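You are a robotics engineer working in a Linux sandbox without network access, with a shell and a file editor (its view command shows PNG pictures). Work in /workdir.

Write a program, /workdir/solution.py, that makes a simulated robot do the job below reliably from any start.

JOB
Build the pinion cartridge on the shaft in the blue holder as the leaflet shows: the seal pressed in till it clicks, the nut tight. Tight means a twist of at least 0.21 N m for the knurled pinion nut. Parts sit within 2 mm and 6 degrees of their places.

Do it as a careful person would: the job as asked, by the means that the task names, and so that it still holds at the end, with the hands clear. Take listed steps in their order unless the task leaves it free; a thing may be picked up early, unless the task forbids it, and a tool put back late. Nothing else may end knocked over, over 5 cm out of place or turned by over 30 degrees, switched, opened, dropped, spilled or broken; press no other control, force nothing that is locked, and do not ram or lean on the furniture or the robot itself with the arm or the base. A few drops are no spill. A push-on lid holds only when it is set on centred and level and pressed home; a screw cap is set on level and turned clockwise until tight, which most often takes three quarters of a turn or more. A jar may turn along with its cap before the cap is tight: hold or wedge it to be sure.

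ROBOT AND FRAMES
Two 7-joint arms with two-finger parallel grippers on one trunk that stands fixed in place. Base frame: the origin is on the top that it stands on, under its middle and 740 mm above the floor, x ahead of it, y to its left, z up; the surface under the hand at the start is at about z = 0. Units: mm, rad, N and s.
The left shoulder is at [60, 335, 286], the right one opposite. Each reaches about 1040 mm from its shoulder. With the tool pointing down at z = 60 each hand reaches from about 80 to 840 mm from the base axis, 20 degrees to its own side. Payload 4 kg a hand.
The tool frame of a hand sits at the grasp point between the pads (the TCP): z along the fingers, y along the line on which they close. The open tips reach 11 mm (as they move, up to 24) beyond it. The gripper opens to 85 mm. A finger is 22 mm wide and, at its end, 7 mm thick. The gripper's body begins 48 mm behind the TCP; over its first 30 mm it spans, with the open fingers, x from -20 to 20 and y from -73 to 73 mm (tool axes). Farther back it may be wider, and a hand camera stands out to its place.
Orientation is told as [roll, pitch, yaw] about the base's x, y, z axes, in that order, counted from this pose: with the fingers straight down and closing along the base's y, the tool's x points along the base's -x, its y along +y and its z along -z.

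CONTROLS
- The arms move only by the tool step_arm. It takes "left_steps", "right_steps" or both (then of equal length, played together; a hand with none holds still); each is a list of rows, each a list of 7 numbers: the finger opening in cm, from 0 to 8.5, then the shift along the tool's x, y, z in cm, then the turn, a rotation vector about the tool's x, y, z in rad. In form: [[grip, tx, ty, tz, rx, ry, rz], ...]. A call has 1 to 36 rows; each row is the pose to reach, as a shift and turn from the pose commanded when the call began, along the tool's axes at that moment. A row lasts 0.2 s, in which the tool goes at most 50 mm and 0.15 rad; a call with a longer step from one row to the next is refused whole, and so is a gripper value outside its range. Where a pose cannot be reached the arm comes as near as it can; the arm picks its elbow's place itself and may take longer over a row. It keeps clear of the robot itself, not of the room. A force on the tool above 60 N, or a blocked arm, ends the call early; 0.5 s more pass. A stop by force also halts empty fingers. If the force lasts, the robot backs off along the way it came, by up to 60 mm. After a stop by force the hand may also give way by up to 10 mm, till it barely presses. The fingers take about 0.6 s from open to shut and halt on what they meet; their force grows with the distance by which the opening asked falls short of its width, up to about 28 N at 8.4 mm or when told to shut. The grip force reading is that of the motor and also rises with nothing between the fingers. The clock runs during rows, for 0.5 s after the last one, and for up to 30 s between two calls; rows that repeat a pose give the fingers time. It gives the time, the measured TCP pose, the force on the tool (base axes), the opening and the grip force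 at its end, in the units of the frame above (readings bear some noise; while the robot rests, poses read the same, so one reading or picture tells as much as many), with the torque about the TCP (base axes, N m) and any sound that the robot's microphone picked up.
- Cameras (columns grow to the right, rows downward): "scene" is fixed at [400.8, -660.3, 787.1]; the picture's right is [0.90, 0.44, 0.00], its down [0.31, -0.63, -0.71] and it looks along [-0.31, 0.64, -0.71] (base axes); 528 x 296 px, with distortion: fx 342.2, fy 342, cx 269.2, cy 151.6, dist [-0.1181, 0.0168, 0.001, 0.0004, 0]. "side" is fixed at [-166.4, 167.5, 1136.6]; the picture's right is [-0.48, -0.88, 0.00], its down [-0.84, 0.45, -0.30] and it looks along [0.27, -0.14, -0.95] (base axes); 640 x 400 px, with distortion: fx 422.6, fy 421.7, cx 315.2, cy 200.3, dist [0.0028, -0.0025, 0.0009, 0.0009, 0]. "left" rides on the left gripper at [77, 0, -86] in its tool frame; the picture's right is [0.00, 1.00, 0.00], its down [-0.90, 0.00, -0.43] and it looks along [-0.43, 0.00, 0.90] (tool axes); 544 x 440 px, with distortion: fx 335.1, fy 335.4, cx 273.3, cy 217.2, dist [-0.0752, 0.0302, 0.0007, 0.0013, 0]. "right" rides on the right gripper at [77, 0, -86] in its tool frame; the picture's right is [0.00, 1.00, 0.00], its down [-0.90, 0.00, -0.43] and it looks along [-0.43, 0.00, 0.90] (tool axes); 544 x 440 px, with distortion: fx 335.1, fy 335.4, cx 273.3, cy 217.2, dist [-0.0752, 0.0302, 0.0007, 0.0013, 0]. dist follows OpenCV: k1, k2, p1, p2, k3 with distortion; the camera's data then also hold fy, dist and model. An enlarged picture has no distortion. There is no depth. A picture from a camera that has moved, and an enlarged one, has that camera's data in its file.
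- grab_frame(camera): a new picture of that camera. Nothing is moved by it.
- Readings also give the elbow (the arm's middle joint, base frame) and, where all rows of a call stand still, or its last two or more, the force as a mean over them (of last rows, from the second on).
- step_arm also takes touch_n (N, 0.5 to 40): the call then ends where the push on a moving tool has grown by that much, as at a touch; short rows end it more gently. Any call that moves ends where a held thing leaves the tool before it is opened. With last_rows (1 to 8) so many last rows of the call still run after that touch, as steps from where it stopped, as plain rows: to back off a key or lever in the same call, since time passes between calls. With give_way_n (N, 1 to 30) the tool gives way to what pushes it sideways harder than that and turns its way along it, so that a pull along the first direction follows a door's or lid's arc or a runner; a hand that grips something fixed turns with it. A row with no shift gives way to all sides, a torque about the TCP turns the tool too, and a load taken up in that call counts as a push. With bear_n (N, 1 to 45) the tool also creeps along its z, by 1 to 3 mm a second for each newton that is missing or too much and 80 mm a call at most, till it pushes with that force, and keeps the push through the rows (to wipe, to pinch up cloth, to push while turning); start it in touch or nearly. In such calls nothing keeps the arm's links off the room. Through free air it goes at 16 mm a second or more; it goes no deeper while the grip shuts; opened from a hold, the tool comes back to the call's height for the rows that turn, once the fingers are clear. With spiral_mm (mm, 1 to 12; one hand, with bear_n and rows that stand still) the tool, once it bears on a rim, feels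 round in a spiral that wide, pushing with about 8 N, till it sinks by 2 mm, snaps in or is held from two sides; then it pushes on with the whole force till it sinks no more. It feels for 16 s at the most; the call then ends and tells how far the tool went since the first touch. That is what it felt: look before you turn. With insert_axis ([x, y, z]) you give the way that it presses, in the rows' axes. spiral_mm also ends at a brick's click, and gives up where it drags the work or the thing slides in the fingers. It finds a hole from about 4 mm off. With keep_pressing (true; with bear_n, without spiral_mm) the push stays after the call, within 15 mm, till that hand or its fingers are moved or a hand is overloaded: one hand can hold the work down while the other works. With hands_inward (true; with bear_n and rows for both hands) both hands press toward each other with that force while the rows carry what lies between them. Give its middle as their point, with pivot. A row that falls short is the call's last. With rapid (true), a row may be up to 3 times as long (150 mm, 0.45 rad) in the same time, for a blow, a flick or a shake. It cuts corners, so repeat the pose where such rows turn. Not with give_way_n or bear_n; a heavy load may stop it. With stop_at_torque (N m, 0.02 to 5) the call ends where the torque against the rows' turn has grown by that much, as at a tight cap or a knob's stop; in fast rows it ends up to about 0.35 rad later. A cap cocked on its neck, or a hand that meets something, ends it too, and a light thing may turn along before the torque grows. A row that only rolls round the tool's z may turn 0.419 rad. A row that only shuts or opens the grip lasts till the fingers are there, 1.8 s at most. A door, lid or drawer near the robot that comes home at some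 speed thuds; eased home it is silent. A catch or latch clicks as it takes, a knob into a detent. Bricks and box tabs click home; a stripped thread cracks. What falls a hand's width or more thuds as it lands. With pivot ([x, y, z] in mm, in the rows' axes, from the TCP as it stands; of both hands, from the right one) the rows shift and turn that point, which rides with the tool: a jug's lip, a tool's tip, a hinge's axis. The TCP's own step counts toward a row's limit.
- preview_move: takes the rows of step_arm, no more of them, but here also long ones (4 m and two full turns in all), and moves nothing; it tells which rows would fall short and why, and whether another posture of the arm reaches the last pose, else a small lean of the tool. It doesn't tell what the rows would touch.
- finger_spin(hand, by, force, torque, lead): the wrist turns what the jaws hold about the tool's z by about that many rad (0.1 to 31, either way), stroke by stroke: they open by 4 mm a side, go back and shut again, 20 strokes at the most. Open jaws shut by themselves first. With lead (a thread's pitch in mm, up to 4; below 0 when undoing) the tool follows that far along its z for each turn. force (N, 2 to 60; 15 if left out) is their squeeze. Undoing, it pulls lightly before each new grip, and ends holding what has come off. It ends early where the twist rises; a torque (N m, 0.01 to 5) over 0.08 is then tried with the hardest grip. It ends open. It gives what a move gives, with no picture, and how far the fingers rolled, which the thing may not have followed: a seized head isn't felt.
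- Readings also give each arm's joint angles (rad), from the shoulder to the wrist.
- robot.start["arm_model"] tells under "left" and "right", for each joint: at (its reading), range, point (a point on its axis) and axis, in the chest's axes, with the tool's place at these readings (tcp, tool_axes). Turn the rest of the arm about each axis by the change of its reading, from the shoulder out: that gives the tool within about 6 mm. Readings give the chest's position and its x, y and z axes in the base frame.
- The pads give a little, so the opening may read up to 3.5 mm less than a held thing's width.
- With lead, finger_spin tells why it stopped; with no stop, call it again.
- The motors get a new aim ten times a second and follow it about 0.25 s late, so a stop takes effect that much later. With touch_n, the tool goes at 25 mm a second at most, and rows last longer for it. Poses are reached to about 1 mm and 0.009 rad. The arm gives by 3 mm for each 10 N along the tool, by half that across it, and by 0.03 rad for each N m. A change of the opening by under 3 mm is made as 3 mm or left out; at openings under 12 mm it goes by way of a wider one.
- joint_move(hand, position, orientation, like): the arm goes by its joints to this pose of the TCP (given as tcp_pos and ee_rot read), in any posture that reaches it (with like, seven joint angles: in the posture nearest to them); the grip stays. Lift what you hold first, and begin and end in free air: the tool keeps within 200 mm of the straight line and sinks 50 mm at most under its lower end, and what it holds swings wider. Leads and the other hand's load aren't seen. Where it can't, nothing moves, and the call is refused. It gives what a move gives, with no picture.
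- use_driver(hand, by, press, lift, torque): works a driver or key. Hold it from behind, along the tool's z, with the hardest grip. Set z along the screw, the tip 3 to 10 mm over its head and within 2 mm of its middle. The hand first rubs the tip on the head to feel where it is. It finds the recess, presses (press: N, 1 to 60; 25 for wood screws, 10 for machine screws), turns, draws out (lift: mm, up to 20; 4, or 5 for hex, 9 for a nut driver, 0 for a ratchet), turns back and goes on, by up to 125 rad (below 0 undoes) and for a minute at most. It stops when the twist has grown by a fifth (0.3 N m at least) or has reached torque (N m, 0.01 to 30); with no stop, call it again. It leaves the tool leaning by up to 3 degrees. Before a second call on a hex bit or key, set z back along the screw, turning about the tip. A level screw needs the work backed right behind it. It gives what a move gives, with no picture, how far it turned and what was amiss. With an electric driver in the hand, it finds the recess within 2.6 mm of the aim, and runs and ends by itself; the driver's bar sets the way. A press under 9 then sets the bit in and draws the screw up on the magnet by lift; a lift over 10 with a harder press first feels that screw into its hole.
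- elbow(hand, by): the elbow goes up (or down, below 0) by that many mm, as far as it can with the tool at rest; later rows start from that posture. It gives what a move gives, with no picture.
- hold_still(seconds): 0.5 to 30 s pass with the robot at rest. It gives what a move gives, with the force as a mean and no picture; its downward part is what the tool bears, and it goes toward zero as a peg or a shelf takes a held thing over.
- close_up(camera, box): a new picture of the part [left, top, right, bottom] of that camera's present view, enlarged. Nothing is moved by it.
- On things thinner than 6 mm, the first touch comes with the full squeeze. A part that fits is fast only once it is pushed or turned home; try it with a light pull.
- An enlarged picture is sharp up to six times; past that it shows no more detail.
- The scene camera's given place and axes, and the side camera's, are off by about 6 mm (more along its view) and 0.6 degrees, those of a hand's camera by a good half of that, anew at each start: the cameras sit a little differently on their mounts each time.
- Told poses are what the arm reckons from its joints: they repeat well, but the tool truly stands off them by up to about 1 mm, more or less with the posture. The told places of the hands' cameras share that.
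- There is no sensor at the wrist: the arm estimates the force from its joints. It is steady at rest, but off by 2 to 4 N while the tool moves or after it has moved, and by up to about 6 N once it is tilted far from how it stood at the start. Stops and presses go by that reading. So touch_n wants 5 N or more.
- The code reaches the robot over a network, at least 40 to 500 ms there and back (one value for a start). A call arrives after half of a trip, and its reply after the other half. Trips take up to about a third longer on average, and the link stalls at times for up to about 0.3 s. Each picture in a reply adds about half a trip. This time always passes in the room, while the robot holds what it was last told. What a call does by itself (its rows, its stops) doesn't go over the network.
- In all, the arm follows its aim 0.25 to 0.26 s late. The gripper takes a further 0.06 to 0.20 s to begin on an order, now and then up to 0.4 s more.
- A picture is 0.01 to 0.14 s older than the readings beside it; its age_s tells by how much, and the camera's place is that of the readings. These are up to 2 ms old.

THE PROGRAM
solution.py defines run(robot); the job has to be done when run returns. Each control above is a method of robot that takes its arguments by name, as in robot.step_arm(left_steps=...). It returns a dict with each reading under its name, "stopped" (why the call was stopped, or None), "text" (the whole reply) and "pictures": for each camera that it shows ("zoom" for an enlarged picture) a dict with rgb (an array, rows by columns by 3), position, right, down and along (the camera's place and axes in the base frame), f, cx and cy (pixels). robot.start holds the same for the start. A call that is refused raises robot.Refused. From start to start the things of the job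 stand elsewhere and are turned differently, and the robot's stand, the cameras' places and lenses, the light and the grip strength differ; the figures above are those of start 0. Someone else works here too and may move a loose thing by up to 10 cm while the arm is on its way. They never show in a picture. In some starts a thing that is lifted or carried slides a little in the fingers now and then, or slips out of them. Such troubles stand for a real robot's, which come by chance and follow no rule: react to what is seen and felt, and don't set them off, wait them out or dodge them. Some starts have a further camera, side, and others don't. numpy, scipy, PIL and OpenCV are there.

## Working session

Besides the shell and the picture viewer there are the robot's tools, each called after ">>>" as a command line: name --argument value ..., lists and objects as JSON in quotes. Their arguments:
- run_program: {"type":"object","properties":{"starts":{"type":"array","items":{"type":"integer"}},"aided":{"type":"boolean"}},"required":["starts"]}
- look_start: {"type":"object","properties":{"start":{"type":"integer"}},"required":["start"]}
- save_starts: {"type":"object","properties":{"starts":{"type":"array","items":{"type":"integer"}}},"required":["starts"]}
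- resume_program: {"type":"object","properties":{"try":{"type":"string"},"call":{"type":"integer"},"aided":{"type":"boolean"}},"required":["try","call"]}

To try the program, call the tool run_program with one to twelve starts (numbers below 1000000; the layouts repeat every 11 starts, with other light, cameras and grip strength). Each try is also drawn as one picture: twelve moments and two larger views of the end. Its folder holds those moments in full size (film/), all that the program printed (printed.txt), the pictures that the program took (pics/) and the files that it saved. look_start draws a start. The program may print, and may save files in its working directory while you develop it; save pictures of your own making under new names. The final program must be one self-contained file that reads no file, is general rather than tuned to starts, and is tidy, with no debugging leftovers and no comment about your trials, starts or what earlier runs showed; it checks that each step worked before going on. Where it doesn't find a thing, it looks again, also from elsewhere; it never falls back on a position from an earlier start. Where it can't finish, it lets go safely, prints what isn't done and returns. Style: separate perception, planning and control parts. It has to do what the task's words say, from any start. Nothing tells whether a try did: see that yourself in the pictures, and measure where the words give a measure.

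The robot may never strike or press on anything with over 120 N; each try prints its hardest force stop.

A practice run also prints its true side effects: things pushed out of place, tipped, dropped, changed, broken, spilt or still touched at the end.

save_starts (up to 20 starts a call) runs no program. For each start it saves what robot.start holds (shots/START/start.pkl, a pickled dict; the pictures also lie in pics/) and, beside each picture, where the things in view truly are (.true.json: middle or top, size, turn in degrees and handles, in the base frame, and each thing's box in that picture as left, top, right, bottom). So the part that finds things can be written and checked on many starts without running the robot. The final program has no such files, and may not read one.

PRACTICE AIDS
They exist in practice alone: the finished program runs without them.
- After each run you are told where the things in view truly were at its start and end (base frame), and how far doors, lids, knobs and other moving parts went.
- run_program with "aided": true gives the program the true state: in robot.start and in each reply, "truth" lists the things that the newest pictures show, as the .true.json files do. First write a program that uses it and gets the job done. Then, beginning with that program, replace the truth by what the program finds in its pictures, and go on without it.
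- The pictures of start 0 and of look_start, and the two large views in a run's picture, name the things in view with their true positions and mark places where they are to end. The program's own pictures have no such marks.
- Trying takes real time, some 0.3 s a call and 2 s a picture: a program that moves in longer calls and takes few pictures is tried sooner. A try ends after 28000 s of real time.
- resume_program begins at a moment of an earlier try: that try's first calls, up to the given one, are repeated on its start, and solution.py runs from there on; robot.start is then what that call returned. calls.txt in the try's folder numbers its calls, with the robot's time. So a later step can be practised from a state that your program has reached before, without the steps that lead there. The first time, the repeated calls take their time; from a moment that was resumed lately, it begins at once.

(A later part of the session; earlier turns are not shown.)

```bash
cd /workdir && cat src/job.py
```

```text
import sys
from contextlib import suppress
from functools import partial
from scout import *

ATTEMPTS = 8
CLEAR_HEIGHT = 195.0    # the TCP's height at which fingers and part are clear of the shaft
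TIP_PRESS = 2.2         # how far finger tips that have to reach the bench are aimed below it
PRESS_OPENING = 42.0
SEAL_FORCES = (24, 32, 40)
NUT_TORQUES = (0.3, 0.25)


class Job:
    """Builds the cartridge step by step; each step checks its result and raises Trouble where it failed."""

    def __init__(self, robot):
        self.planner = Planner(robot.start)
        self.arms = {hand: Arm(robot, self.planner, hand) for hand in HANDS}
        self.bench = Bench(self.planner)
        self.tactics = Tactics(self.planner, self.bench)
        self.scout = Scout(robot, self.planner, self.arms, self.bench, self.tactics)

    def steps(self):
        yield 'find the holder and the parts', self.survey
        for part in LEAFLET_ORDER:
            yield f'fit the {part.name}', partial(self.fit, part)
            if part is SEAL:
                yield 'press the seal in', self.press_seal
        yield 'tighten the nut', self.tighten

    def persist(self, name, step):
        """Try a step till it works, each time another way; returns whether it did."""
        self.planner.missed.clear()
        for attempt in range(ATTEMPTS):
            self.planner.whim = 0.6 * attempt
            try:
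                step()
                return True
            except Trouble as trouble:
                print(f'Trying to {name}: {trouble}.')
                log('TROUBLE', name, trouble)  # dbg
                self.empty_hands()
        return False

    def survey(self):
        self.scout.search(LEAFLET_ORDER)
        if self.bench.tip is None or len(self.bench.places) < len(LEAFLET_ORDER) - 1:
            raise Trouble('not everything was found')
        self.bench.close_survey()

    def fit(self, part):
        """Bring a part to the shaft, unless it has got there already, and see that it lies in its place."""
        bench, camera = self.bench, None
        if not bench.left_near_shaft(part):
            arm, phase = self.fetch(part)
            self.mount(arm, part, phase)
            camera = arm if abs(arm.lean - LOOK_LEANS[0]) < 0.16 else None
        if not self.inspect(part, part.seat, camera):
            if not bench.is_threaded(part):
                self.scout.search([part])
            if part in bench.places:
                raise Trouble('it has fallen beside the shaft')
            self.nudge(part)
        bench.fitted.append(part)
        bench.update()

    def fetch(self, part):
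        """Get the part into a hand, held so that it can go on the shaft."""
        bench, ready = self.bench, self.scout.mounts
        for _ in range(6):
            self.scout.search([part])
            if part not in bench.places:
                raise Trouble('it was not found')
            lying = self.examine(part) if part in bench.dropped else part
            if bench.places[part][2] < part.shelf - 7:
                flat, rib = part.lying_flat(), bench.first_places[part]
                self.set_down(self.pick(flat, self.tactics.shift(flat, rib, np.radians([0, 5, -5, 10]), ready))[0], rib)
                continue
            stances = self.tactics.carry(lying, bench.places[part], ready)
            if all(map(self.planner.misses, stances)):
                self.relocate(lying)
            elif lying.turn:
                self.tip_up(self.pick(lying, stances)[0])
            else:
                return self.pick(part, stances)
        raise Trouble('it could not be laid so that a hand can take it')

    def examine(self, part):
        """Look at a loose part from straight above; notes and returns it as it lies."""
        arm, _ = self.scout.reach(self.tactics.above(self.bench.as_it_lies(part), self.scout.mounts), 60)
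        self.sight_loose(arm, part, 14)
        return part

    def tip_up(self, arm):
        """Tip a fallen part up with the wrist, and let it settle on the bench."""
        part = arm.part
        stances, spot = self.tactics.settle(arm.hand, part, arm.lean)
        _, stance = self.scout.take(stances)
        log('settle', stance.yaw, stance.lean, stance.cost, spot)  # dbg
        arm.move(stance.points[2] + (part.radius + 8) * UP)
        arm.feel(stance.points[2])
        arm.release()
        self.bench.last_places[part] = spot
        arm.move(arm.aim - 60 * arm.axes[:, 2] + 10 * UP, speed=60)

    def relocate(self, part):
        """Move a part that is awkward to reach to a spot that is not: by another grip, or else by its bore."""
        stances, spot = self.tactics.relay(part, self.scout.mounts)
        log('RELAY', spot)  # dbg
        if not all(map(self.planner.misses, stances)):
            return self.set_down(self.pick(part, stances)[0], spot)
        part = self.examine(part)
        stances, spot = self.tactics.drag(part, self.scout.mounts)
        arm, stance = self.scout.reach(stances, 0)
        log('DRAG', arm.hand, stance.yaw, stance.lean, stance.cost, spot)  # dbg
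        self.bench.forget(part)
        arm.move(stance.points[1] + 12 * UP)
        if arm.feel(stance.points[1]):
            raise Trouble('the finger tips did not find its bore')
        arm.move(stance.points[2], speed=30)
        arm.move(stance.points[3])
        self.bench.last_places[part] = spot

    def sight_loose(self, arm, part, within):
        """Look at a part that lies under the hand, and note its exact place."""
        bench, foot = self.bench, self.bench.places[part]
        view = self.scout.look(arm, foot + part.height * UP, part.radius + within + 2)
        seen = locate(view, part.rings, foot, within, (0, -foot[2]) if foot[2] else (0,), rise=5)
        log('loose', seen.foot, seen.match, seen.ring_match)  # dbg
        if seen.match < 0.5:
            bench.forget(part)
            raise Trouble('it is no longer where it was')
        other_level = arm.hand in self.scout.mounts and abs(seen.foot[2] - foot[2]) > 4
        bench.note(part, view.level(seen.foot, max(seen.foot[2], 0) if other_level else foot[2]))
        return view, seen

    def pick(self, part, stances):
        """Take a loose part; returns the arm and the turn from the tool's yaw to the part's bolt holes."""
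        bench, phase = self.bench, 0.0
        arm, stance = self.scout.reach(stances, part.opening)
        log('pick', arm.hand, stance.yaw, stance.lean, stance.cost, stance.postures[0])  # dbg
        # A fallen part has just been examined, from a better side than this stance has of it.
        if not part.turn:
            view, seen = self.sight_loose(arm, part, 14)
            phase = hole_phase(view, part, seen)[0] - stance.yaw if part.holes else 0.0
        foot = bench.places[part]
        hold = foot + hold_offset(stance.turns[0], stance.lean, part)
        arm.move(hold + (part.height - part.hold + 12) * UP)
        press = TIP_PRESS * (foot[2] + part.hold - part.bite < 0.5)
        if arm.feel(hold - press * UP, speed=22) and arm.tcp[2] > hold[2] + 1.5:
            bench.forget_around(hold)
            raise Trouble('the fingers met something on the way down')
        if not part.turn:
            self.sight_loose(arm, part, 6)
        if np.linalg.norm(bench.places[part] - foot) > (2.5 if arm.hand in self.scout.mounts else 4):
            raise Trouble('it has shifted between the fingers')
        bench.forget(part)
        arm.grasp(part, stance.lean)
        arm.move(hold + 15 * UP, speed=30)
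        arm.move(stance.points[0], speed=80)
        return arm, phase

    def set_down(self, arm, spot):
        """Put the held part down gently on a free spot."""
        part = arm.part
        _, stance = self.scout.take(self.tactics.on_bench(arm.hand, part, spot, [arm.lean]))
        arm.move(stance.points[1] + 5 * UP)
        arm.feel(stance.points[2] - 1.5 * UP)
        arm.release()
        self.bench.note(part, spot)
        arm.move(stance.points[0])

    def sight_held(self, arm, part):
        """The held part, and the shaft's tip seen through its bore."""
        foot = arm.tcp - hold_offset(arm.axes, arm.lean, part)
        view = self.scout.look(arm, foot + part.height * UP, min(part.radius, 30) + 7)
        squash = arm.axes @ np.diag([1, (arm.width + 1) / part.width if part.soft else 1, 1]) @ arm.axes.T
        held = locate(view.unsquashed(foot, squash), part.rings, foot, 6, (0, -4), rise=2.5, sway=0.02)
        held.foot = foot + squash @ (held.foot - foot)
        tip = locate(view, TIP_RINGS, self.bench.tip, 3, rise=0.3)
        log('held', held.foot - foot, np.degrees(held.tilt), held.match, 'tip', tip.foot, tip.match)  # dbg
        return view, held, tip

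    def align(self, arm, part, height, least_match):
        """Centre the held part on the shaft with its foot at this height; returns its last sighting."""
        bench = self.bench
        for count in range(7):
            view, held, tip = self.sight_held(arm, part)
            if held.match < least_match:
                raise Trouble('it does not sit in the fingers as it should')
            bench.note_tip(tip)
            miss = (bench.centre_for(part) - held.foot) * [1, 1, 0]
            turn = wrap(bench.phase - hole_phase(view, part, held)[0], SIXTH) if part is FLANGE else 0.0
            log('miss', miss, np.degrees(turn))  # dbg
            centred = max(np.linalg.norm(miss), 13 * abs(turn)) < part.leeway + 0.06 * count
            if centred and tip.match > 0.45 and held.foot[2] < height + 6:
                return held
            (aim, axes), = arm.arc(held.foot, [turn])
            aim = aim + 0.75 * miss + (height - held.foot[2]) * UP
            # Each correction ends with the same short descent, so that the joints' play is taken up as on the way down.
            arm.follow(arm.line(aim + 6 * UP, axes, speed=40, eased=True) + [(aim + rise * UP, axes) for rise in (3, 0)])
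        raise Trouble('it could not be centred on the shaft')

    def lower(self, arm, part):
        """Feel the held part down the shaft; where it catches, centre it anew and ease it past."""
        height, least_match = part.hover, 0.45
        for count in range(4):
            held = self.align(arm, part, height, least_match)
            if held.foot[2] < part.lowest + 3.5:
                return
            above, least_match = arm.tcp[2] - held.foot[2], max(least_match, held.match - 0.2)
            if part.gate:
                arm.feel(np.append(arm.aim[:2], min(part.gate + 2.5 + above, arm.aim[2])))
                arm.wind(part.gate - 2.5 + above, 0.8)
                log('wound', arm.tcp[2] - above, arm.force)  # dbg
            for stir in (0, 0.6, 1.2)[:count + 1]:
                if stir:
                    arm.follow(arm.stirring(self.bench.axis, stir))
                arm.feel(np.append(arm.aim[:2], part.lowest + above))
                caught = arm.tcp[2] - above
                log('down', caught, 'wanted', part.lowest, arm.force)  # dbg
                if caught < max(part.lowest, part.seat) + 2.5:
                    return
            height = caught + 3 if caught > 110 else part.hover
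            arm.rise(height + above, speed=40)
        raise Trouble('it does not go down the shaft')

    def mount(self, arm, part, phase):
        """Carry the held part over the shaft, lower it to its place and let go."""
        bench = self.bench
        yaws = bench.phase - phase + SIXTH * np.arange(6) if part.holes else ALL_YAWS
        _, stance = self.scout.take(self.tactics.on_shaft(arm.hand, part, yaws, [arm.lean]))
        log('mount', stance.yaw, stance.cost, stance.postures[0])  # dbg
        arm.move(stance.points[0] - 24 * UP, speed=80)
        self.lower(arm, part)
        self.sight_held(arm, part)  # dbg
        if part is NUT:
            arm.follow(arm.arc(bench.axis + arm.aim - arm.tcp, np.linspace(0, -NUT_FIRST_TURN, 15)[1:]))
        arm.release()
        bench.last_places[part] = bench.axis
        arm.move(np.append(arm.aim[:2], max(arm.aim[2] + 20, 150)))

    def inspect(self, part, seat, arm=None):
        """Look down on the shaft, by default with the nearest camera; returns whether the part lies at this height."""
        bench = self.bench
        if arm is None:
            arm, _ = self.scout.take(self.tactics.over_shaft(self.scout.mounts, (170,), 85), 85)
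        view = self.scout.look(arm, bench.axis + (seat + part.height) * UP, min(part.radius, 30) + 10)
        arm.rise(CLEAR_HEIGHT)
        bench.note_tip(locate(view, TIP_RINGS, bench.tip, 4, rise=0.3))
        phase, clear = spline_phase(view, bench.tip)
        if clear > 0.2 and LEAFLET_ORDER.index(part) < LEAFLET_ORDER.index(FLANGE):
            bench.phase = phase
        if part is CAGE:
            bench.note_mouth(locate(view, CAGE.rings, bench.axis + seat * UP, 3, rise=0.5))
        log('inspect', part.name, 'tip', bench.tip, np.degrees(phase), clear, bench.mouth)  # dbg
        return lies_on(view, part, bench.axis + seat * UP)

    def nudge(self, part):
        """Ease down a part that hangs on the shaft, with a light, stirring push of both finger tips."""
        bench, top = self.bench, part.seat + part.rings[0][1]
        opening = 33 if part is SMALL_CUP else max(part.rings[0][0] + part.rings[-1][0] - 6, 27)
        arm, stance = self.scout.take(self.tactics.over_shaft(
            self.scout.mounts, (170, top - 5, top - 5), opening, (0, 0, -NUDGE_TURN)), opening)
        arm.move(np.append(arm.aim[:2], arm.aim[2] - 170 + min(SHAFT_TOP + part.height + 4, 170)))
        if not arm.feel(stance.points[1], speed=22):
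            bench.last_places[part] = bench.tip
            raise Trouble('it is not on the shaft')
        log('nudge touch', arm.tcp[2] - stance.points[1][2] - 5)  # dbg
        arm.bear(min(8 + 12 * self.planner.whim, 30), arm.stirring(bench.axis, 0.8, -NUDGE_TURN))
        proud = arm.tcp[2] - stance.points[1][2] - 5
        log('nudged', proud, arm.force)  # dbg
        arm.rise(stance.points[0][2])
        if not (self.inspect(part, part.seat, arm) or abs(proud) < 1.5 and bench.is_threaded(part)):
            raise Trouble('it does not lie in its place')

    def press_seal(self):
        """Push on the seal's rim with both finger tips, harder and harder till it clicks."""
        top = SEAL.seat + SEAL.rings[0][1]
        arm, stance = self.scout.take(
            self.tactics.over_shaft(self.scout.mounts, (170, top + 8, top - 5), PRESS_OPENING), PRESS_OPENING)
        arm.move(stance.points[1])
        arm.feel(stance.points[2])
        for force in SEAL_FORCES:
            if not self.clicked():
                arm.bear(force)
                log('pressed', force, arm.tcp[2] - stance.points[2][2] + top - 5, arm.sounds)  # dbg
        arm.rise(CLEAR_HEIGHT)
        if not self.clicked():
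            raise Trouble('no click was heard')

    def clicked(self):
        return any('snap' in arm.sounds for arm in self.arms.values())

    def tighten(self):
        """Run the nut down, stroke by stroke, till the wrist feels the torque twice with the nut at the bottom."""
        arm, stance = self.scout.take(self.tactics.round_nut(self.scout.mounts), NUT.width + 16)
        log('spin', arm.hand, stance.yaw, stance.lean, stance.cost, stance.postures[1])  # dbg
        turned, stops = 0.0, 0
        while stops < 2 and turned < 60:
            arm.move(stance.points[1], stance.turns[1], spin=0.7)
            rolled, stopped = arm.spin(2.3 if stance.lean else 7.0, NUT_TORQUES[turned > 44])
            turned, stops = turned + max(rolled, 0.5), stops + 1 if stopped else 0
            log('spun', rolled, stopped, turned, nut_truth(self))  # dbg
        arm.rise(CLEAR_HEIGHT)
        if stops < 2:
            raise Trouble('it did not get tight')
        if not self.inspect(NUT, NUT_TIGHT):
            raise Trouble('it is not down on the washer')

    def empty_hands(self):
        """Put down what the hands still hold, and lift them clear."""
        bench = self.bench
        for arm in self.arms.values():
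            part = arm.part
            with suppress(Trouble):
                if part and arm.holds(part):
                    arm.rise(CLEAR_HEIGHT, speed=60)
                    for spot in [bench.last_places[part], *bench.free_spots(part, arm.tcp)[:12:3]]:
                        if self.tactics.on_bench(arm.hand, part, spot, [arm.lean]):
                            self.set_down(arm, spot)
                            break
            if arm.part:
                bench.last_places[part] = arm.tcp - hold_offset(arm.axes, arm.lean, part)
                arm.release()
            elif arm.width > arm.opening + 2:
                arm.grip(arm.width + 14)
            with suppress(Trouble):
                arm.rise(CLEAR_HEIGHT)

    def stand_clear(self):
        self.empty_hands()
        for arm in self.arms.values():
            with suppress(Trouble):
                arm.rise(CLEAR_HEIGHT + 70)


def run(robot):
    robot = spy(robot)  # dbg
    job = Job(robot)
    steps = list(job.steps())
    steps = resume(job, robot, steps)  # dbg
    while steps and job.persist(*steps[0]):
        checkpoint(job, robot, steps)  # dbg
        del steps[0]
    job.stand_clear()
    print('Not done: ' + ', '.join(name for name, _ in steps) + '.' if steps else 'The cartridge is built.')
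```

```bash
cd /workdir && cat src/parts.py src/bench.py src/tactics.py
```

```text
from dataclasses import dataclass, replace
import numpy as np


@dataclass(frozen=True, eq=False)
class Part:
    """A turned part, in mm. Rings, tints and holes are placed by their radius and their height above its foot."""
    name: str
    radius: float
    height: float
    width: float            # across the place where it is gripped
    hold: float             # height from which the pads touch it
    seat: float             # height of its foot above the bench once it is set on
    ledge: float            # height above which the finger tips have to stay on the way there
    rings: tuple            # circular edges that show from above
    tints: tuple            # colours that show from above
    holes: tuple = ()       # circle of six bolt holes, and the radius of each
    shelf: float = 0.0      # height of the rib on which it is laid out
    bite: float = 1.5       # how far the lower corners of the leaning pads reach below hold
    play: float = 14.0      # how much wider the fingers open to get round it
    squeeze: float = 18.0   # how much narrower than its width the fingers are told to close
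    soft: bool = False      # whether it gives way to them
    leans: tuple = (30, 26, 34, 38)     # of the fingers, the best first: at 30 degrees the camera looks down the bore
    hover: float = 138.0    # height of its foot while it is centred on the shaft's tip
    gate: float = 0.0       # height of its foot where the shaft becomes a close fit
    leeway: float = 0.25    # how far off centre it may be there
    likeness: float = 0.55  # least score of its edges in place, where those of other parts look much the same
    outline: tuple = ()     # corners of its side view
    band: tuple = ()        # heights between which it has its width
    underside: tuple = ()   # circular edges that show when it is upside down, if they differ
    slant: float = 90.0     # degrees by which its axis is off the upright when it lies on its side
    turn: float = 0.0       # degrees by which it has to be tipped, if it has fallen over
    heading: float = None   # where its top points, if it lies on its side

    def __hash__(self):
        return hash(self.name)

    def __eq__(self, other):
        return isinstance(other, Part) and self.name == other.name

    @property
    def opening(self):
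        return self.width + self.play

    @property
    def gripped(self):
        """The opening of the fingers that hold it."""
        return self.width - self.soft * (self.squeeze - 1)

    @property
    def lowest(self):
        """The height down to which its foot can be taken in the fingers."""
        return max(self.seat - 2, self.ledge + 1.5 + self.bite - self.hold)

    def lying_flat(self):
        """A thin part as it is taken from the bare bench: from straight above, with the very tips of the fingers."""
        return replace(self, hold=0.5, bite=0.5, leans=(0,))

    @property
    def side_view(self):
        """For each circle of its outline as it lies on its side: radius, way along the bench from the grip, height."""
        radii, along = (np.array(self.outline) - (0, np.mean(self.band))).T
        sin, cos = np.sin(np.radians(self.slant)), np.cos(np.radians(self.slant))
        return np.column_stack([radii, along * sin, along * cos + (radii * sin - along * cos).max()])

    def on_its_side(self, heading):
        radii, along, heights = self.side_view.T
        return replace(self, radius=np.hypot(radii, along).max(), height=(heights + radii).max(), bite=3.7,
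                       hold=np.interp(0, along, heights) - 8, leans=(45, 35, 55, -25, -15, -35), turn=75,
                       heading=heading)

    def upside_down(self):
        return replace(self, rings=self.underside, hold=self.height - self.band[1] + 3, bite=2, leans=(-45,), turn=106)


THIN_LEANS = (30, 26, 34, 38, 18, 44, 10)

SHIM = Part('brass shim', radius=19, height=1, width=38, hold=-5.5, seat=38, ledge=38,
            rings=((12.9, 1), (18.9, 1)), tints=((16, 1, 'brass'),),
            shelf=15, leans=THIN_LEANS, gate=70, likeness=0.33)
# A taper squeezes out of the pads, so the large cone is taken by the rib round its foot.
LARGE_CONE = Part('large bearing cone', radius=25, height=16, width=50, hold=1.2, seat=39, ledge=38,
                  rings=((13.54, 16), (16.58, 16), (19.4, 14)), tints=((15, 16, 'grey'), (18.4, 14, 'brass')),
                  bite=1.2, play=8, gate=70, likeness=0.45,
                  outline=((25, 0), (25, 2.5), (19.4, 14), (16.6, 16)), band=(0, 2.5))
LARGE_CUP = Part('large bearing cup', radius=26, height=13, width=52, hold=3.5, seat=42, ledge=38,
                 rings=((19.97, 13), (25.03, 13)), tints=((22.5, 13, 'grey'),), leeway=0.4, likeness=0.6,
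                 outline=((26, 0), (26, 13)), band=(0, 13))
SLEEVE = Part('spacer sleeve', radius=16.5, height=22, width=33, hold=7.5, seat=55, ledge=55,
              rings=((13.68, 22), (16.2, 22)), tints=((14.8, 22, 'grey'),), leeway=0.4, likeness=0.63,
              outline=((16.5, 0), (16.5, 22)), band=(0, 22))
CAGE = Part('bearing cage', radius=41, height=59, width=59, hold=39.5, seat=44, ledge=52,
            rings=((26.2, 59), (29.4, 59)), tints=((27.8, 59, 'grey'), (24, 40, 'red')), holes=(36, 8, 3.25),
            leeway=0.4, outline=((41, 0), (41, 8), (29.5, 8), (29.5, 59)), band=(8, 51), slant=102.7)
SMALL_CUP = Part('small bearing cup', radius=23.5, height=12, width=47, hold=5, seat=78, ledge=103,
                 rings=((20.45, 12), (23.05, 12)), tints=((21.7, 12, 'grey'),), hover=102.5, leeway=0.2, likeness=0.76,
                 outline=((23.5, 0), (23.5, 12)), band=(0, 12))
SMALL_CONE = Part('small bearing cone', radius=22.6, height=15.5, width=45, hold=8, seat=77, ledge=103,
                  rings=((11, 15.7), (22.75, 15.7)), tints=((14, 15, 'grey'),), gate=115, likeness=0.58,
                  outline=((18, 0), (22.6, 12), (22.6, 15.5)), band=(8, 15.5), slant=70)
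SLINGER = Part('oil slinger', radius=21, height=2, width=42, hold=-5, seat=92.7, ledge=103,
               rings=((10.38, 2), (20.85, 2)), tints=((15.5, 2, 'grey'),),
               shelf=15, leans=THIN_LEANS, gate=115, likeness=0.45)
SEAL = Part('oil seal', radius=28, height=13, width=56, hold=3.5, seat=97, ledge=103,
            rings=((20, 10), (28, 10)), tints=((24, 10, 'green'),), squeeze=13, soft=True, leeway=0.4,
            outline=((28, 0), (28, 10)), band=(0, 10))
FLANGE = Part('drive flange', radius=28, height=25, width=56, hold=15.5, seat=94, ledge=105,
              rings=((10.45, 25), (27.75, 25)), tints=((15, 25, 'grey'),), holes=(22.1, 25, 3.15),
              bite=2.5, leeway=0.4, likeness=0.52,
              outline=((18, 0), (18, 15), (28, 15), (28, 25)), band=(15, 25))
WASHER = Part('washer', radius=15, height=3, width=30, hold=-4.5, seat=119, ledge=119,
              rings=((7.8, 3), (14.7, 3)), tints=((11, 3, 'grey'),), shelf=15, leans=THIN_LEANS, leeway=0.4)
NUT = Part('nut', radius=16, height=16, width=32, hold=6.5, seat=129.5, ledge=122,
           rings=((7.26, 16), (15.1, 16)), tints=((11, 16, 'brass'),), bite=3.5, leeway=0.4,
           outline=((11.5, 0), (11.5, 3), (16, 3), (16, 16)), band=(3, 16))
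LEAFLET_ORDER = (SHIM, LARGE_CONE, LARGE_CUP, SLEEVE, CAGE, SMALL_CUP, SMALL_CONE, SLINGER, SEAL, FLANGE, WASHER, NUT)

SHAFT_TOP = 132.0
SHAFT_STEPS = ((7, 132), (10, 116), (12.5, 71))     # radius and top of the thread, the splines and the journal
TIP_RINGS = ((5.6, 0.0),)
SPLINE_RIDGE = (9.2, 116.0)
HOLDER_SIDE = 100.0
NUT_PITCH = 1.5
NUT_TIGHT = 121.5
from scipy.spatial import Delaunay
from plan import *
from parts import *

ALL_YAWS = np.radians(np.arange(-180, 180, 15))
FINE_YAWS = np.radians(np.arange(-180, 180, 10))


class Bench:
    """What is known of the work: where the shaft stands, what is on it, and where the loose parts lie."""

    def __init__(self, planner):
        self.planner = planner
        self.tip = None
        self.phase = 0.0            # of the shaft's splines
        self.mouth = np.zeros(3)    # from the shaft's tip to the middle of the cage, which has some play
        self.holder_yaw = 0.0
        self.places = {}
        self.first_places = {}
        self.last_places = {}
        self.dropped = set()        # parts that may have fallen over
        self.fitted = []

    @property
    def axis(self):
        return self.tip * [1, 1, 0]

    def note_holder(self, middle, yaw):
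        self.tip, self.holder_yaw = np.append(middle, SHAFT_TOP), yaw
        self.planner.allow(middle + [[-330, -420], [330, 420]])
        self.update()

    def note(self, part, foot):
        self.places.pop(part, None)
        self.places[part] = self.last_places[part] = foot
        self.first_places.setdefault(part, foot)
        self.update()

    def as_it_lies(self, part):
        return next(known for known in self.places if known == part)

    def forget(self, part):
        self.places.pop(part, None)
        self.update()

    def forget_around(self, point):
        """Doubt the places of the parts near this point."""
        for part, foot in list(self.places.items()):
            if np.hypot(*(foot - point)[:2]) < 130:
                self.forget(part)

    def note_tip(self, seen):
        if seen.match > 0.55:
            self.tip = np.append(seen.foot[:2], SHAFT_TOP)

    def note_mouth(self, seen):
        if seen.match > 0.55:
            self.mouth = (seen.foot - self.tip) * [1, 1, 0]

    def centre_for(self, part):
        """The point on which a part is centred: the small cup goes into the cage, the others go onto the shaft."""
        return self.tip + self.mouth * (part is SMALL_CUP)

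    def left_near_shaft(self, part, within=45):
        last = self.last_places.get(part)
        return part not in self.places and last is not None and np.hypot(*(last - self.tip)[:2]) < within

    def is_threaded(self, part):
        """Whether the part left the fingers with the shaft already through its bore."""
        return self.left_near_shaft(part, 5) and self.last_places[part][2] < SHAFT_TOP - 2

    def close_survey(self):
        """With the parts found, the arms may go low between them."""
        xs = [foot[0] for foot in self.places.values()] + [self.tip[0]]
        self.planner.strip = np.array([min(xs) - 70, max(xs) + 70])
        self.planner.floor = 0.0

    def may_hold_part(self, point):
        return self.tip is None or 40 < np.hypot(*(point - self.tip)[:2]) < 560

    def likelihood(self, spots, parts):
        """How likely each spot is to hold what is missing: in front of the robot, round the holder, where it was."""
        if self.tip is None:
            return np.exp(-(((spots[:, :2] - (160, 0)) / (110, 450)) ** 2).sum(1))
        around = 1 / (1 + (np.abs((spots - self.tip)[:, :2] / (200, 350)) ** 6).sum(1)) ** 2
        return sum(0.05 * around + 1 / (1 + (np.hypot(*(spots - self.last_places[part])[:, :2].T) / 120) ** 8)
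                   if part in self.last_places else around for part in parts)

    def rib_posts(self):
        return np.array([(*foot[:2], 30, 0, part.shelf)
                         for part, foot in self.first_places.items() if part.shelf]).reshape(-1, 5)

    def board_yaws(self):
        """Turns of the tool at which the fingers close across the ribs, that is, along the board."""
        ribs = self.rib_posts()[:, :2]
        if len(ribs) < 2:
            return FINE_YAWS
        x, y = np.linalg.svd(ribs - ribs.mean(0))[2][0]
        return np.arctan2(y, x) + np.radians([side + turn for side in (90, 270) for turn in (-20, -10, 0, 10, 20)])

    def posts(self, without=None):
        """The loose parts, as upright posts."""
        return np.array([(*foot[:2], part.radius, 0, foot[2] + part.height)
                         for part, foot in self.places.items() if part != without]).reshape(-1, 5)

    def shaft_posts(self):
        return np.array([(*self.tip[:2], radius, 0, top) for radius, top in SHAFT_STEPS])

    def all_posts(self, without=None):
        return np.vstack([self.posts(without), self.rib_posts(), self.planner.tower, self.planner.fixed_posts])

    def free_spots(self, part, near, room=22):
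        """Bare spots among the laid-out parts with this much room round the part, the nearest first."""
        corners = np.array([foot[:2] for foot in self.first_places.values()])
        spots = np.mgrid[-200:201:25, -350:351:25, 0:1].reshape(3, -1).T + self.axis
        spots = spots[(Delaunay(corners).find_simplex(spots[:, :2]) >= 0)
                      & (post_gap(spots, self.all_posts(without=part)).min(1) > part.radius + room)]
        return spots[np.argsort(np.linalg.norm(spots - near, axis=1))]

    def update(self):
        """Tell the planner what stands on the bench."""
        self.planner.things = np.vstack([self.posts(), self.rib_posts()])
        if self.tip is None:
            return
        holder = np.array([(0, 0, 50, 0, 9), (0, 0, 38, 0, 42)] + [
            (sx * x, sy * y, r, 0, top) for sx in (-1, 1) for sy in (-1, 1)
            for x, y, r, top in ((41, 41, 11, 12), (36, 22, 15, 9), (22, 36, 15, 9))], float)
        holder[:, :2] = holder[:, :2] @ rot(self.holder_yaw * UP)[:2, :2].T + self.tip[:2]
        stack = [(*self.tip[:2], part.width / 2, 0, part.seat + part.height) for part in self.fitted]
        stack += [(*self.tip[:2], CAGE.radius, 0, 53)] * (CAGE in self.fitted)
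        self.planner.tower = np.vstack([holder, self.shaft_posts()] + stack)
from bench import *

LOOK_LEANS = np.radians([30, 26, 34, 38])
CRAMPED_LEANS = np.radians([30, 36, 42, 48])
SHIFT_LEANS = np.radians([-30, -25, -20, -10, 0, 10, 20, 25, 30, 40])
SPIN_LEANS = np.radians([0, -3, 3, -5, 5, -7, 7, -10, 10])
SIXTH = np.pi / 3
NUT_FIRST_TURN = 1.1
NUDGE_TURN = 0.6
HOOK_DEPTH = 4.0


def hold_offset(axes, leans, part):
    """From the part's foot to the TCP, so that the lower corners of the pads grip it a little past its middle."""
    slope = np.maximum(np.abs(np.tan(leans)), 1e-6)
    past = np.minimum(part.bite / slope, PAD_HALF_WIDTH * np.cos(leans))
    side = np.where(leans >= 0, 1., -1.)[..., None]
    corner = (part.hold - past * slope)[..., None] * UP - side * past[..., None] * unit(axes[..., 0] * [1, 1, 0])
    return corner + side * PAD_HALF_WIDTH * axes[..., 0] - tip_reach(part.gripped) * axes[..., 2]


class Tactics:
    """Chooses the hand and the stance for each step of the job."""

    def __init__(self, planner, bench):
        self.planner, self.bench = planner, bench

    def upright(self, hand, part, foot, rises, yaws, leans, posts, twists=0):
        """Stances that hold the part level at these heights above foot, turned by twists about its axis."""
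        rises, twists = np.broadcast_arrays(rises, twists)

        def waypoints(axes, leans):
            turns = rot(twists[:, None] * UP) @ axes
            return foot + hold_offset(turns, leans + 0 * rises, part) + rises[:, None] * UP, turns
        return self.planner.stances(hand, yaws, leans, waypoints, hand_balls(part.opening), posts,
                                    lambda leans: 6 * np.abs(leans - np.radians(part.leans[0])))

    def cornered(self, hand, corners, yaws, leans, opening, posts, twists=0):
        """Stances with the lower corners of the leaning finger tips about these points, turned there by twists."""
        def waypoints(axes, leans):
            turns = rot(np.broadcast_to(twists, len(corners))[:, None] * UP) @ axes
            return (corners - 2.5 * unit(turns[..., 0] * [1, 1, 0]) + PAD_HALF_WIDTH * turns[..., 0]
                    - tip_reach(opening) * turns[..., 2]), turns
        return self.planner.stances(hand, yaws, leans, waypoints, hand_balls(opening), posts,
                                    lambda leans: 12 * np.abs(leans - LOOK_LEANS[0]))

    def on_bench(self, hand, part, foot, leans):
        """Stances to take or to leave a loose part: above it, half way down, and round it."""
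        on_rib = foot[2] > 11
        yaws = self.bench.board_yaws() if on_rib else FINE_YAWS
        posts = np.vstack([self.bench.posts(without=part), self.planner.tower, NO_POSTS if on_rib else self.bench.rib_posts()])
        rises = (part.height - part.hold + 45, 15, 0)
        if part.heading is None:
            return self.upright(hand, part, foot, rises, yaws, leans, posts)
        # From its side, a part comes up with the end on top over which the wrist leans.
        return [replace(stance, cost=stance.cost + 10 * (stance.lean * np.cos(stance.yaw - part.heading) < 0))
                for stance in self.upright(hand, part, foot, rises, part.heading + np.array([0, np.pi]), leans, posts)]

    def on_shaft(self, hand, part, yaws, leans):
        """Stances to bring a part down over the shaft; for the nut, to give it its first turn too."""
        posts = np.vstack([self.bench.posts(without=part), self.bench.shaft_posts()])
        twists = (0, 0, -NUT_FIRST_TURN / 2, -NUT_FIRST_TURN) if part is NUT else 0
        rises = (165, 130, 130, 130) if part is NUT else (165, 130, part.lowest)
        return self.upright(hand, part, self.bench.axis, rises, yaws, leans, posts, twists)

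    def followed(self, firsts, seconds):
        """Those first stances that a second one can follow at the same lean, with the cost of that added."""
        found = []
        for lean in {second.lean for second in seconds}:
            matching = [second for second in seconds if second.lean == lean][:30]
            for first in [first for first in firsts if first.lean == lean][:40]:
                found.append(replace(first, cost=first.cost + min(
                    second.cost + 0.4 * self.planner.travel(first.postures[0], second.postures[0]) for second in matching)))
        return found

    def best_hand(self, options, ready):
        """From one list of stances for each hand, the one with the best stance; ready are the hands already in use."""
        return min(options, key=lambda stances: min(
            (self.planner.effort(stance) + (stance.hand not in ready) for stance in stances), default=np.inf))

    def carry(self, part, foot, ready):
        """One hand's stances to take a part from foot: to the shaft, or, if it has fallen over, to be tipped up."""
        leans = np.radians(part.leans)
        options = [self.on_bench(hand, part, foot, leans) for hand in HANDS]
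        return self.best_hand(options if part.turn else [
            takes and self.followed(takes, self.on_shaft(hand, part, ALL_YAWS, leans))
            for hand, takes in zip(HANDS, options)], ready)

    def shift(self, part, spot, leans, ready):
        """One hand's stances to take a part from where it lies to another spot."""
        options = [self.on_bench(hand, part, self.bench.places[part], leans) for hand in HANDS]
        return self.best_hand([takes and self.followed(takes, self.on_bench(hand, part, spot, leans))
                               for hand, takes in zip(HANDS, options)], ready)

    def relay(self, part, ready):
        """Stances to take a part that is awkward to reach, and a spot for it that is not."""
        for spot in self.bench.free_spots(part, self.bench.places[part])[:48:4]:
            stances = self.shift(part, spot, SHIFT_LEANS, ready)
            if stances and self.carry(part, spot, ready):
                return stances, spot
        return [], None

    def drag(self, part, ready):
        """Stances that hook the shut finger tips into the bore of a hemmed-in part, and a spot to draw it to."""
        foot, posts = self.bench.places[part], self.bench.all_posts(without=part)
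        for spot in self.bench.free_spots(part, foot)[:40:2]:
            room = post_gap(np.linspace(foot, spot, 16) + UP, posts).min(1)
            if room.min() < min(room[0] - 1, part.radius + 4) or not self.carry(part, spot, ready):
                continue
            corners = np.array([foot + 45 * UP, foot, spot, spot + 45 * UP]) + (part.height - HOOK_DEPTH) * UP
            yaws = np.arctan2(*(spot - foot)[1::-1]) + np.radians(np.arange(-60, 61, 15))
            stances = self.best_hand([self.cornered(hand, corners, yaws, CRAMPED_LEANS, 0, posts) for hand in HANDS], ready)
            if stances:
                return stances, spot
        return [], None

    def settle(self, hand, part, lean):
        """Stances to lower a fallen part, taken at this lean, tipped up till it touches the bench; and the spot."""
        lean -= np.sign(lean) * np.radians(part.turn)
        tipped, foot = replace(part, hold=2.5, bite=1.5, height=30, heading=None), self.bench.last_places[part]
        for spot in [*self.bench.free_spots(part, foot, 45)[:12:3], *self.bench.free_spots(part, foot)[:40:2], foot]:
            stances = self.on_bench(hand, tipped, spot, [lean])
            if stances:
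                return stances, spot
        return [], None

    def above(self, part, ready):
        """Stances with the camera above a loose part."""
        corners = self.bench.places[part] + np.outer([part.height + 55], UP)
        return self.best_hand([self.cornered(hand, corners, ALL_YAWS, CRAMPED_LEANS, 60, self.bench.all_posts())
                               for hand in HANDS], ready)

    def over_shaft(self, hands, heights, opening, twists=0):
        """Stances with the finger tips on either side of the shaft at these heights and the camera above it."""
        corners, posts = self.bench.axis + np.outer(heights, UP), np.vstack([self.bench.posts(), self.bench.shaft_posts()[:1]])
        return [stance for hand in hands
                for stance in self.cornered(hand, corners, ALL_YAWS, LOOK_LEANS, opening, posts, twists)]

    def round_nut(self, ready):
        """Stances as upright as may be, in which the wrist is free to roll both ways with the nut in the jaws."""
        for sweep in (1.3, 0.8, 0.4):
            rolls = rot(np.array([0, 0, 0.5, 1, 0, -0.5, -1])[:, None] * sweep * UP)
            rises = np.array([175] + [131] * 6)[:, None] * UP

            def waypoints(axes, leans):
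                return self.bench.axis + rises - (tip_reach(NUT.width) - 6) * axes[..., 2], axes @ rolls
            stances = [stance for hand in HANDS for stance in self.planner.stances(
                hand, ALL_YAWS, SPIN_LEANS, waypoints, hand_balls(NUT.width + 16), self.bench.posts(),
                lambda leans: 25 * np.abs(leans) + (hand not in ready))]
            if stances:
                return stances
        return []

    def round_tip(self, hand):
        """Stances that show the shaft's tip to the hand's camera from several sides and distances."""
        sights = np.array([(10, 0, 62)] * 4 + [(10, 35, 62), (10, -35, 62), (-10, 0, 125)], float)
        posts = np.vstack([self.planner.things, self.planner.tower])
        for least_lean, roll in ((15, 0.55), (15, 0.3), (0, 0.55), (0, 0.3)):
            rolls = rot(np.array([0, roll, 0, -roll, 0, 0, 0])[:, None] * UP)

            def waypoints(axes, leans):
                turns = axes @ rolls
                return self.bench.tip - (turns @ sights[..., None])[..., 0], turns
            stances = self.planner.stances(hand, ALL_YAWS, np.radians(np.arange(least_lean, 41, 5)), waypoints,
                                           hand_balls(85), posts, lambda leans: 5 * np.abs(leans - LOOK_LEANS[0]))
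            if stances:
                return stances
        return []
```

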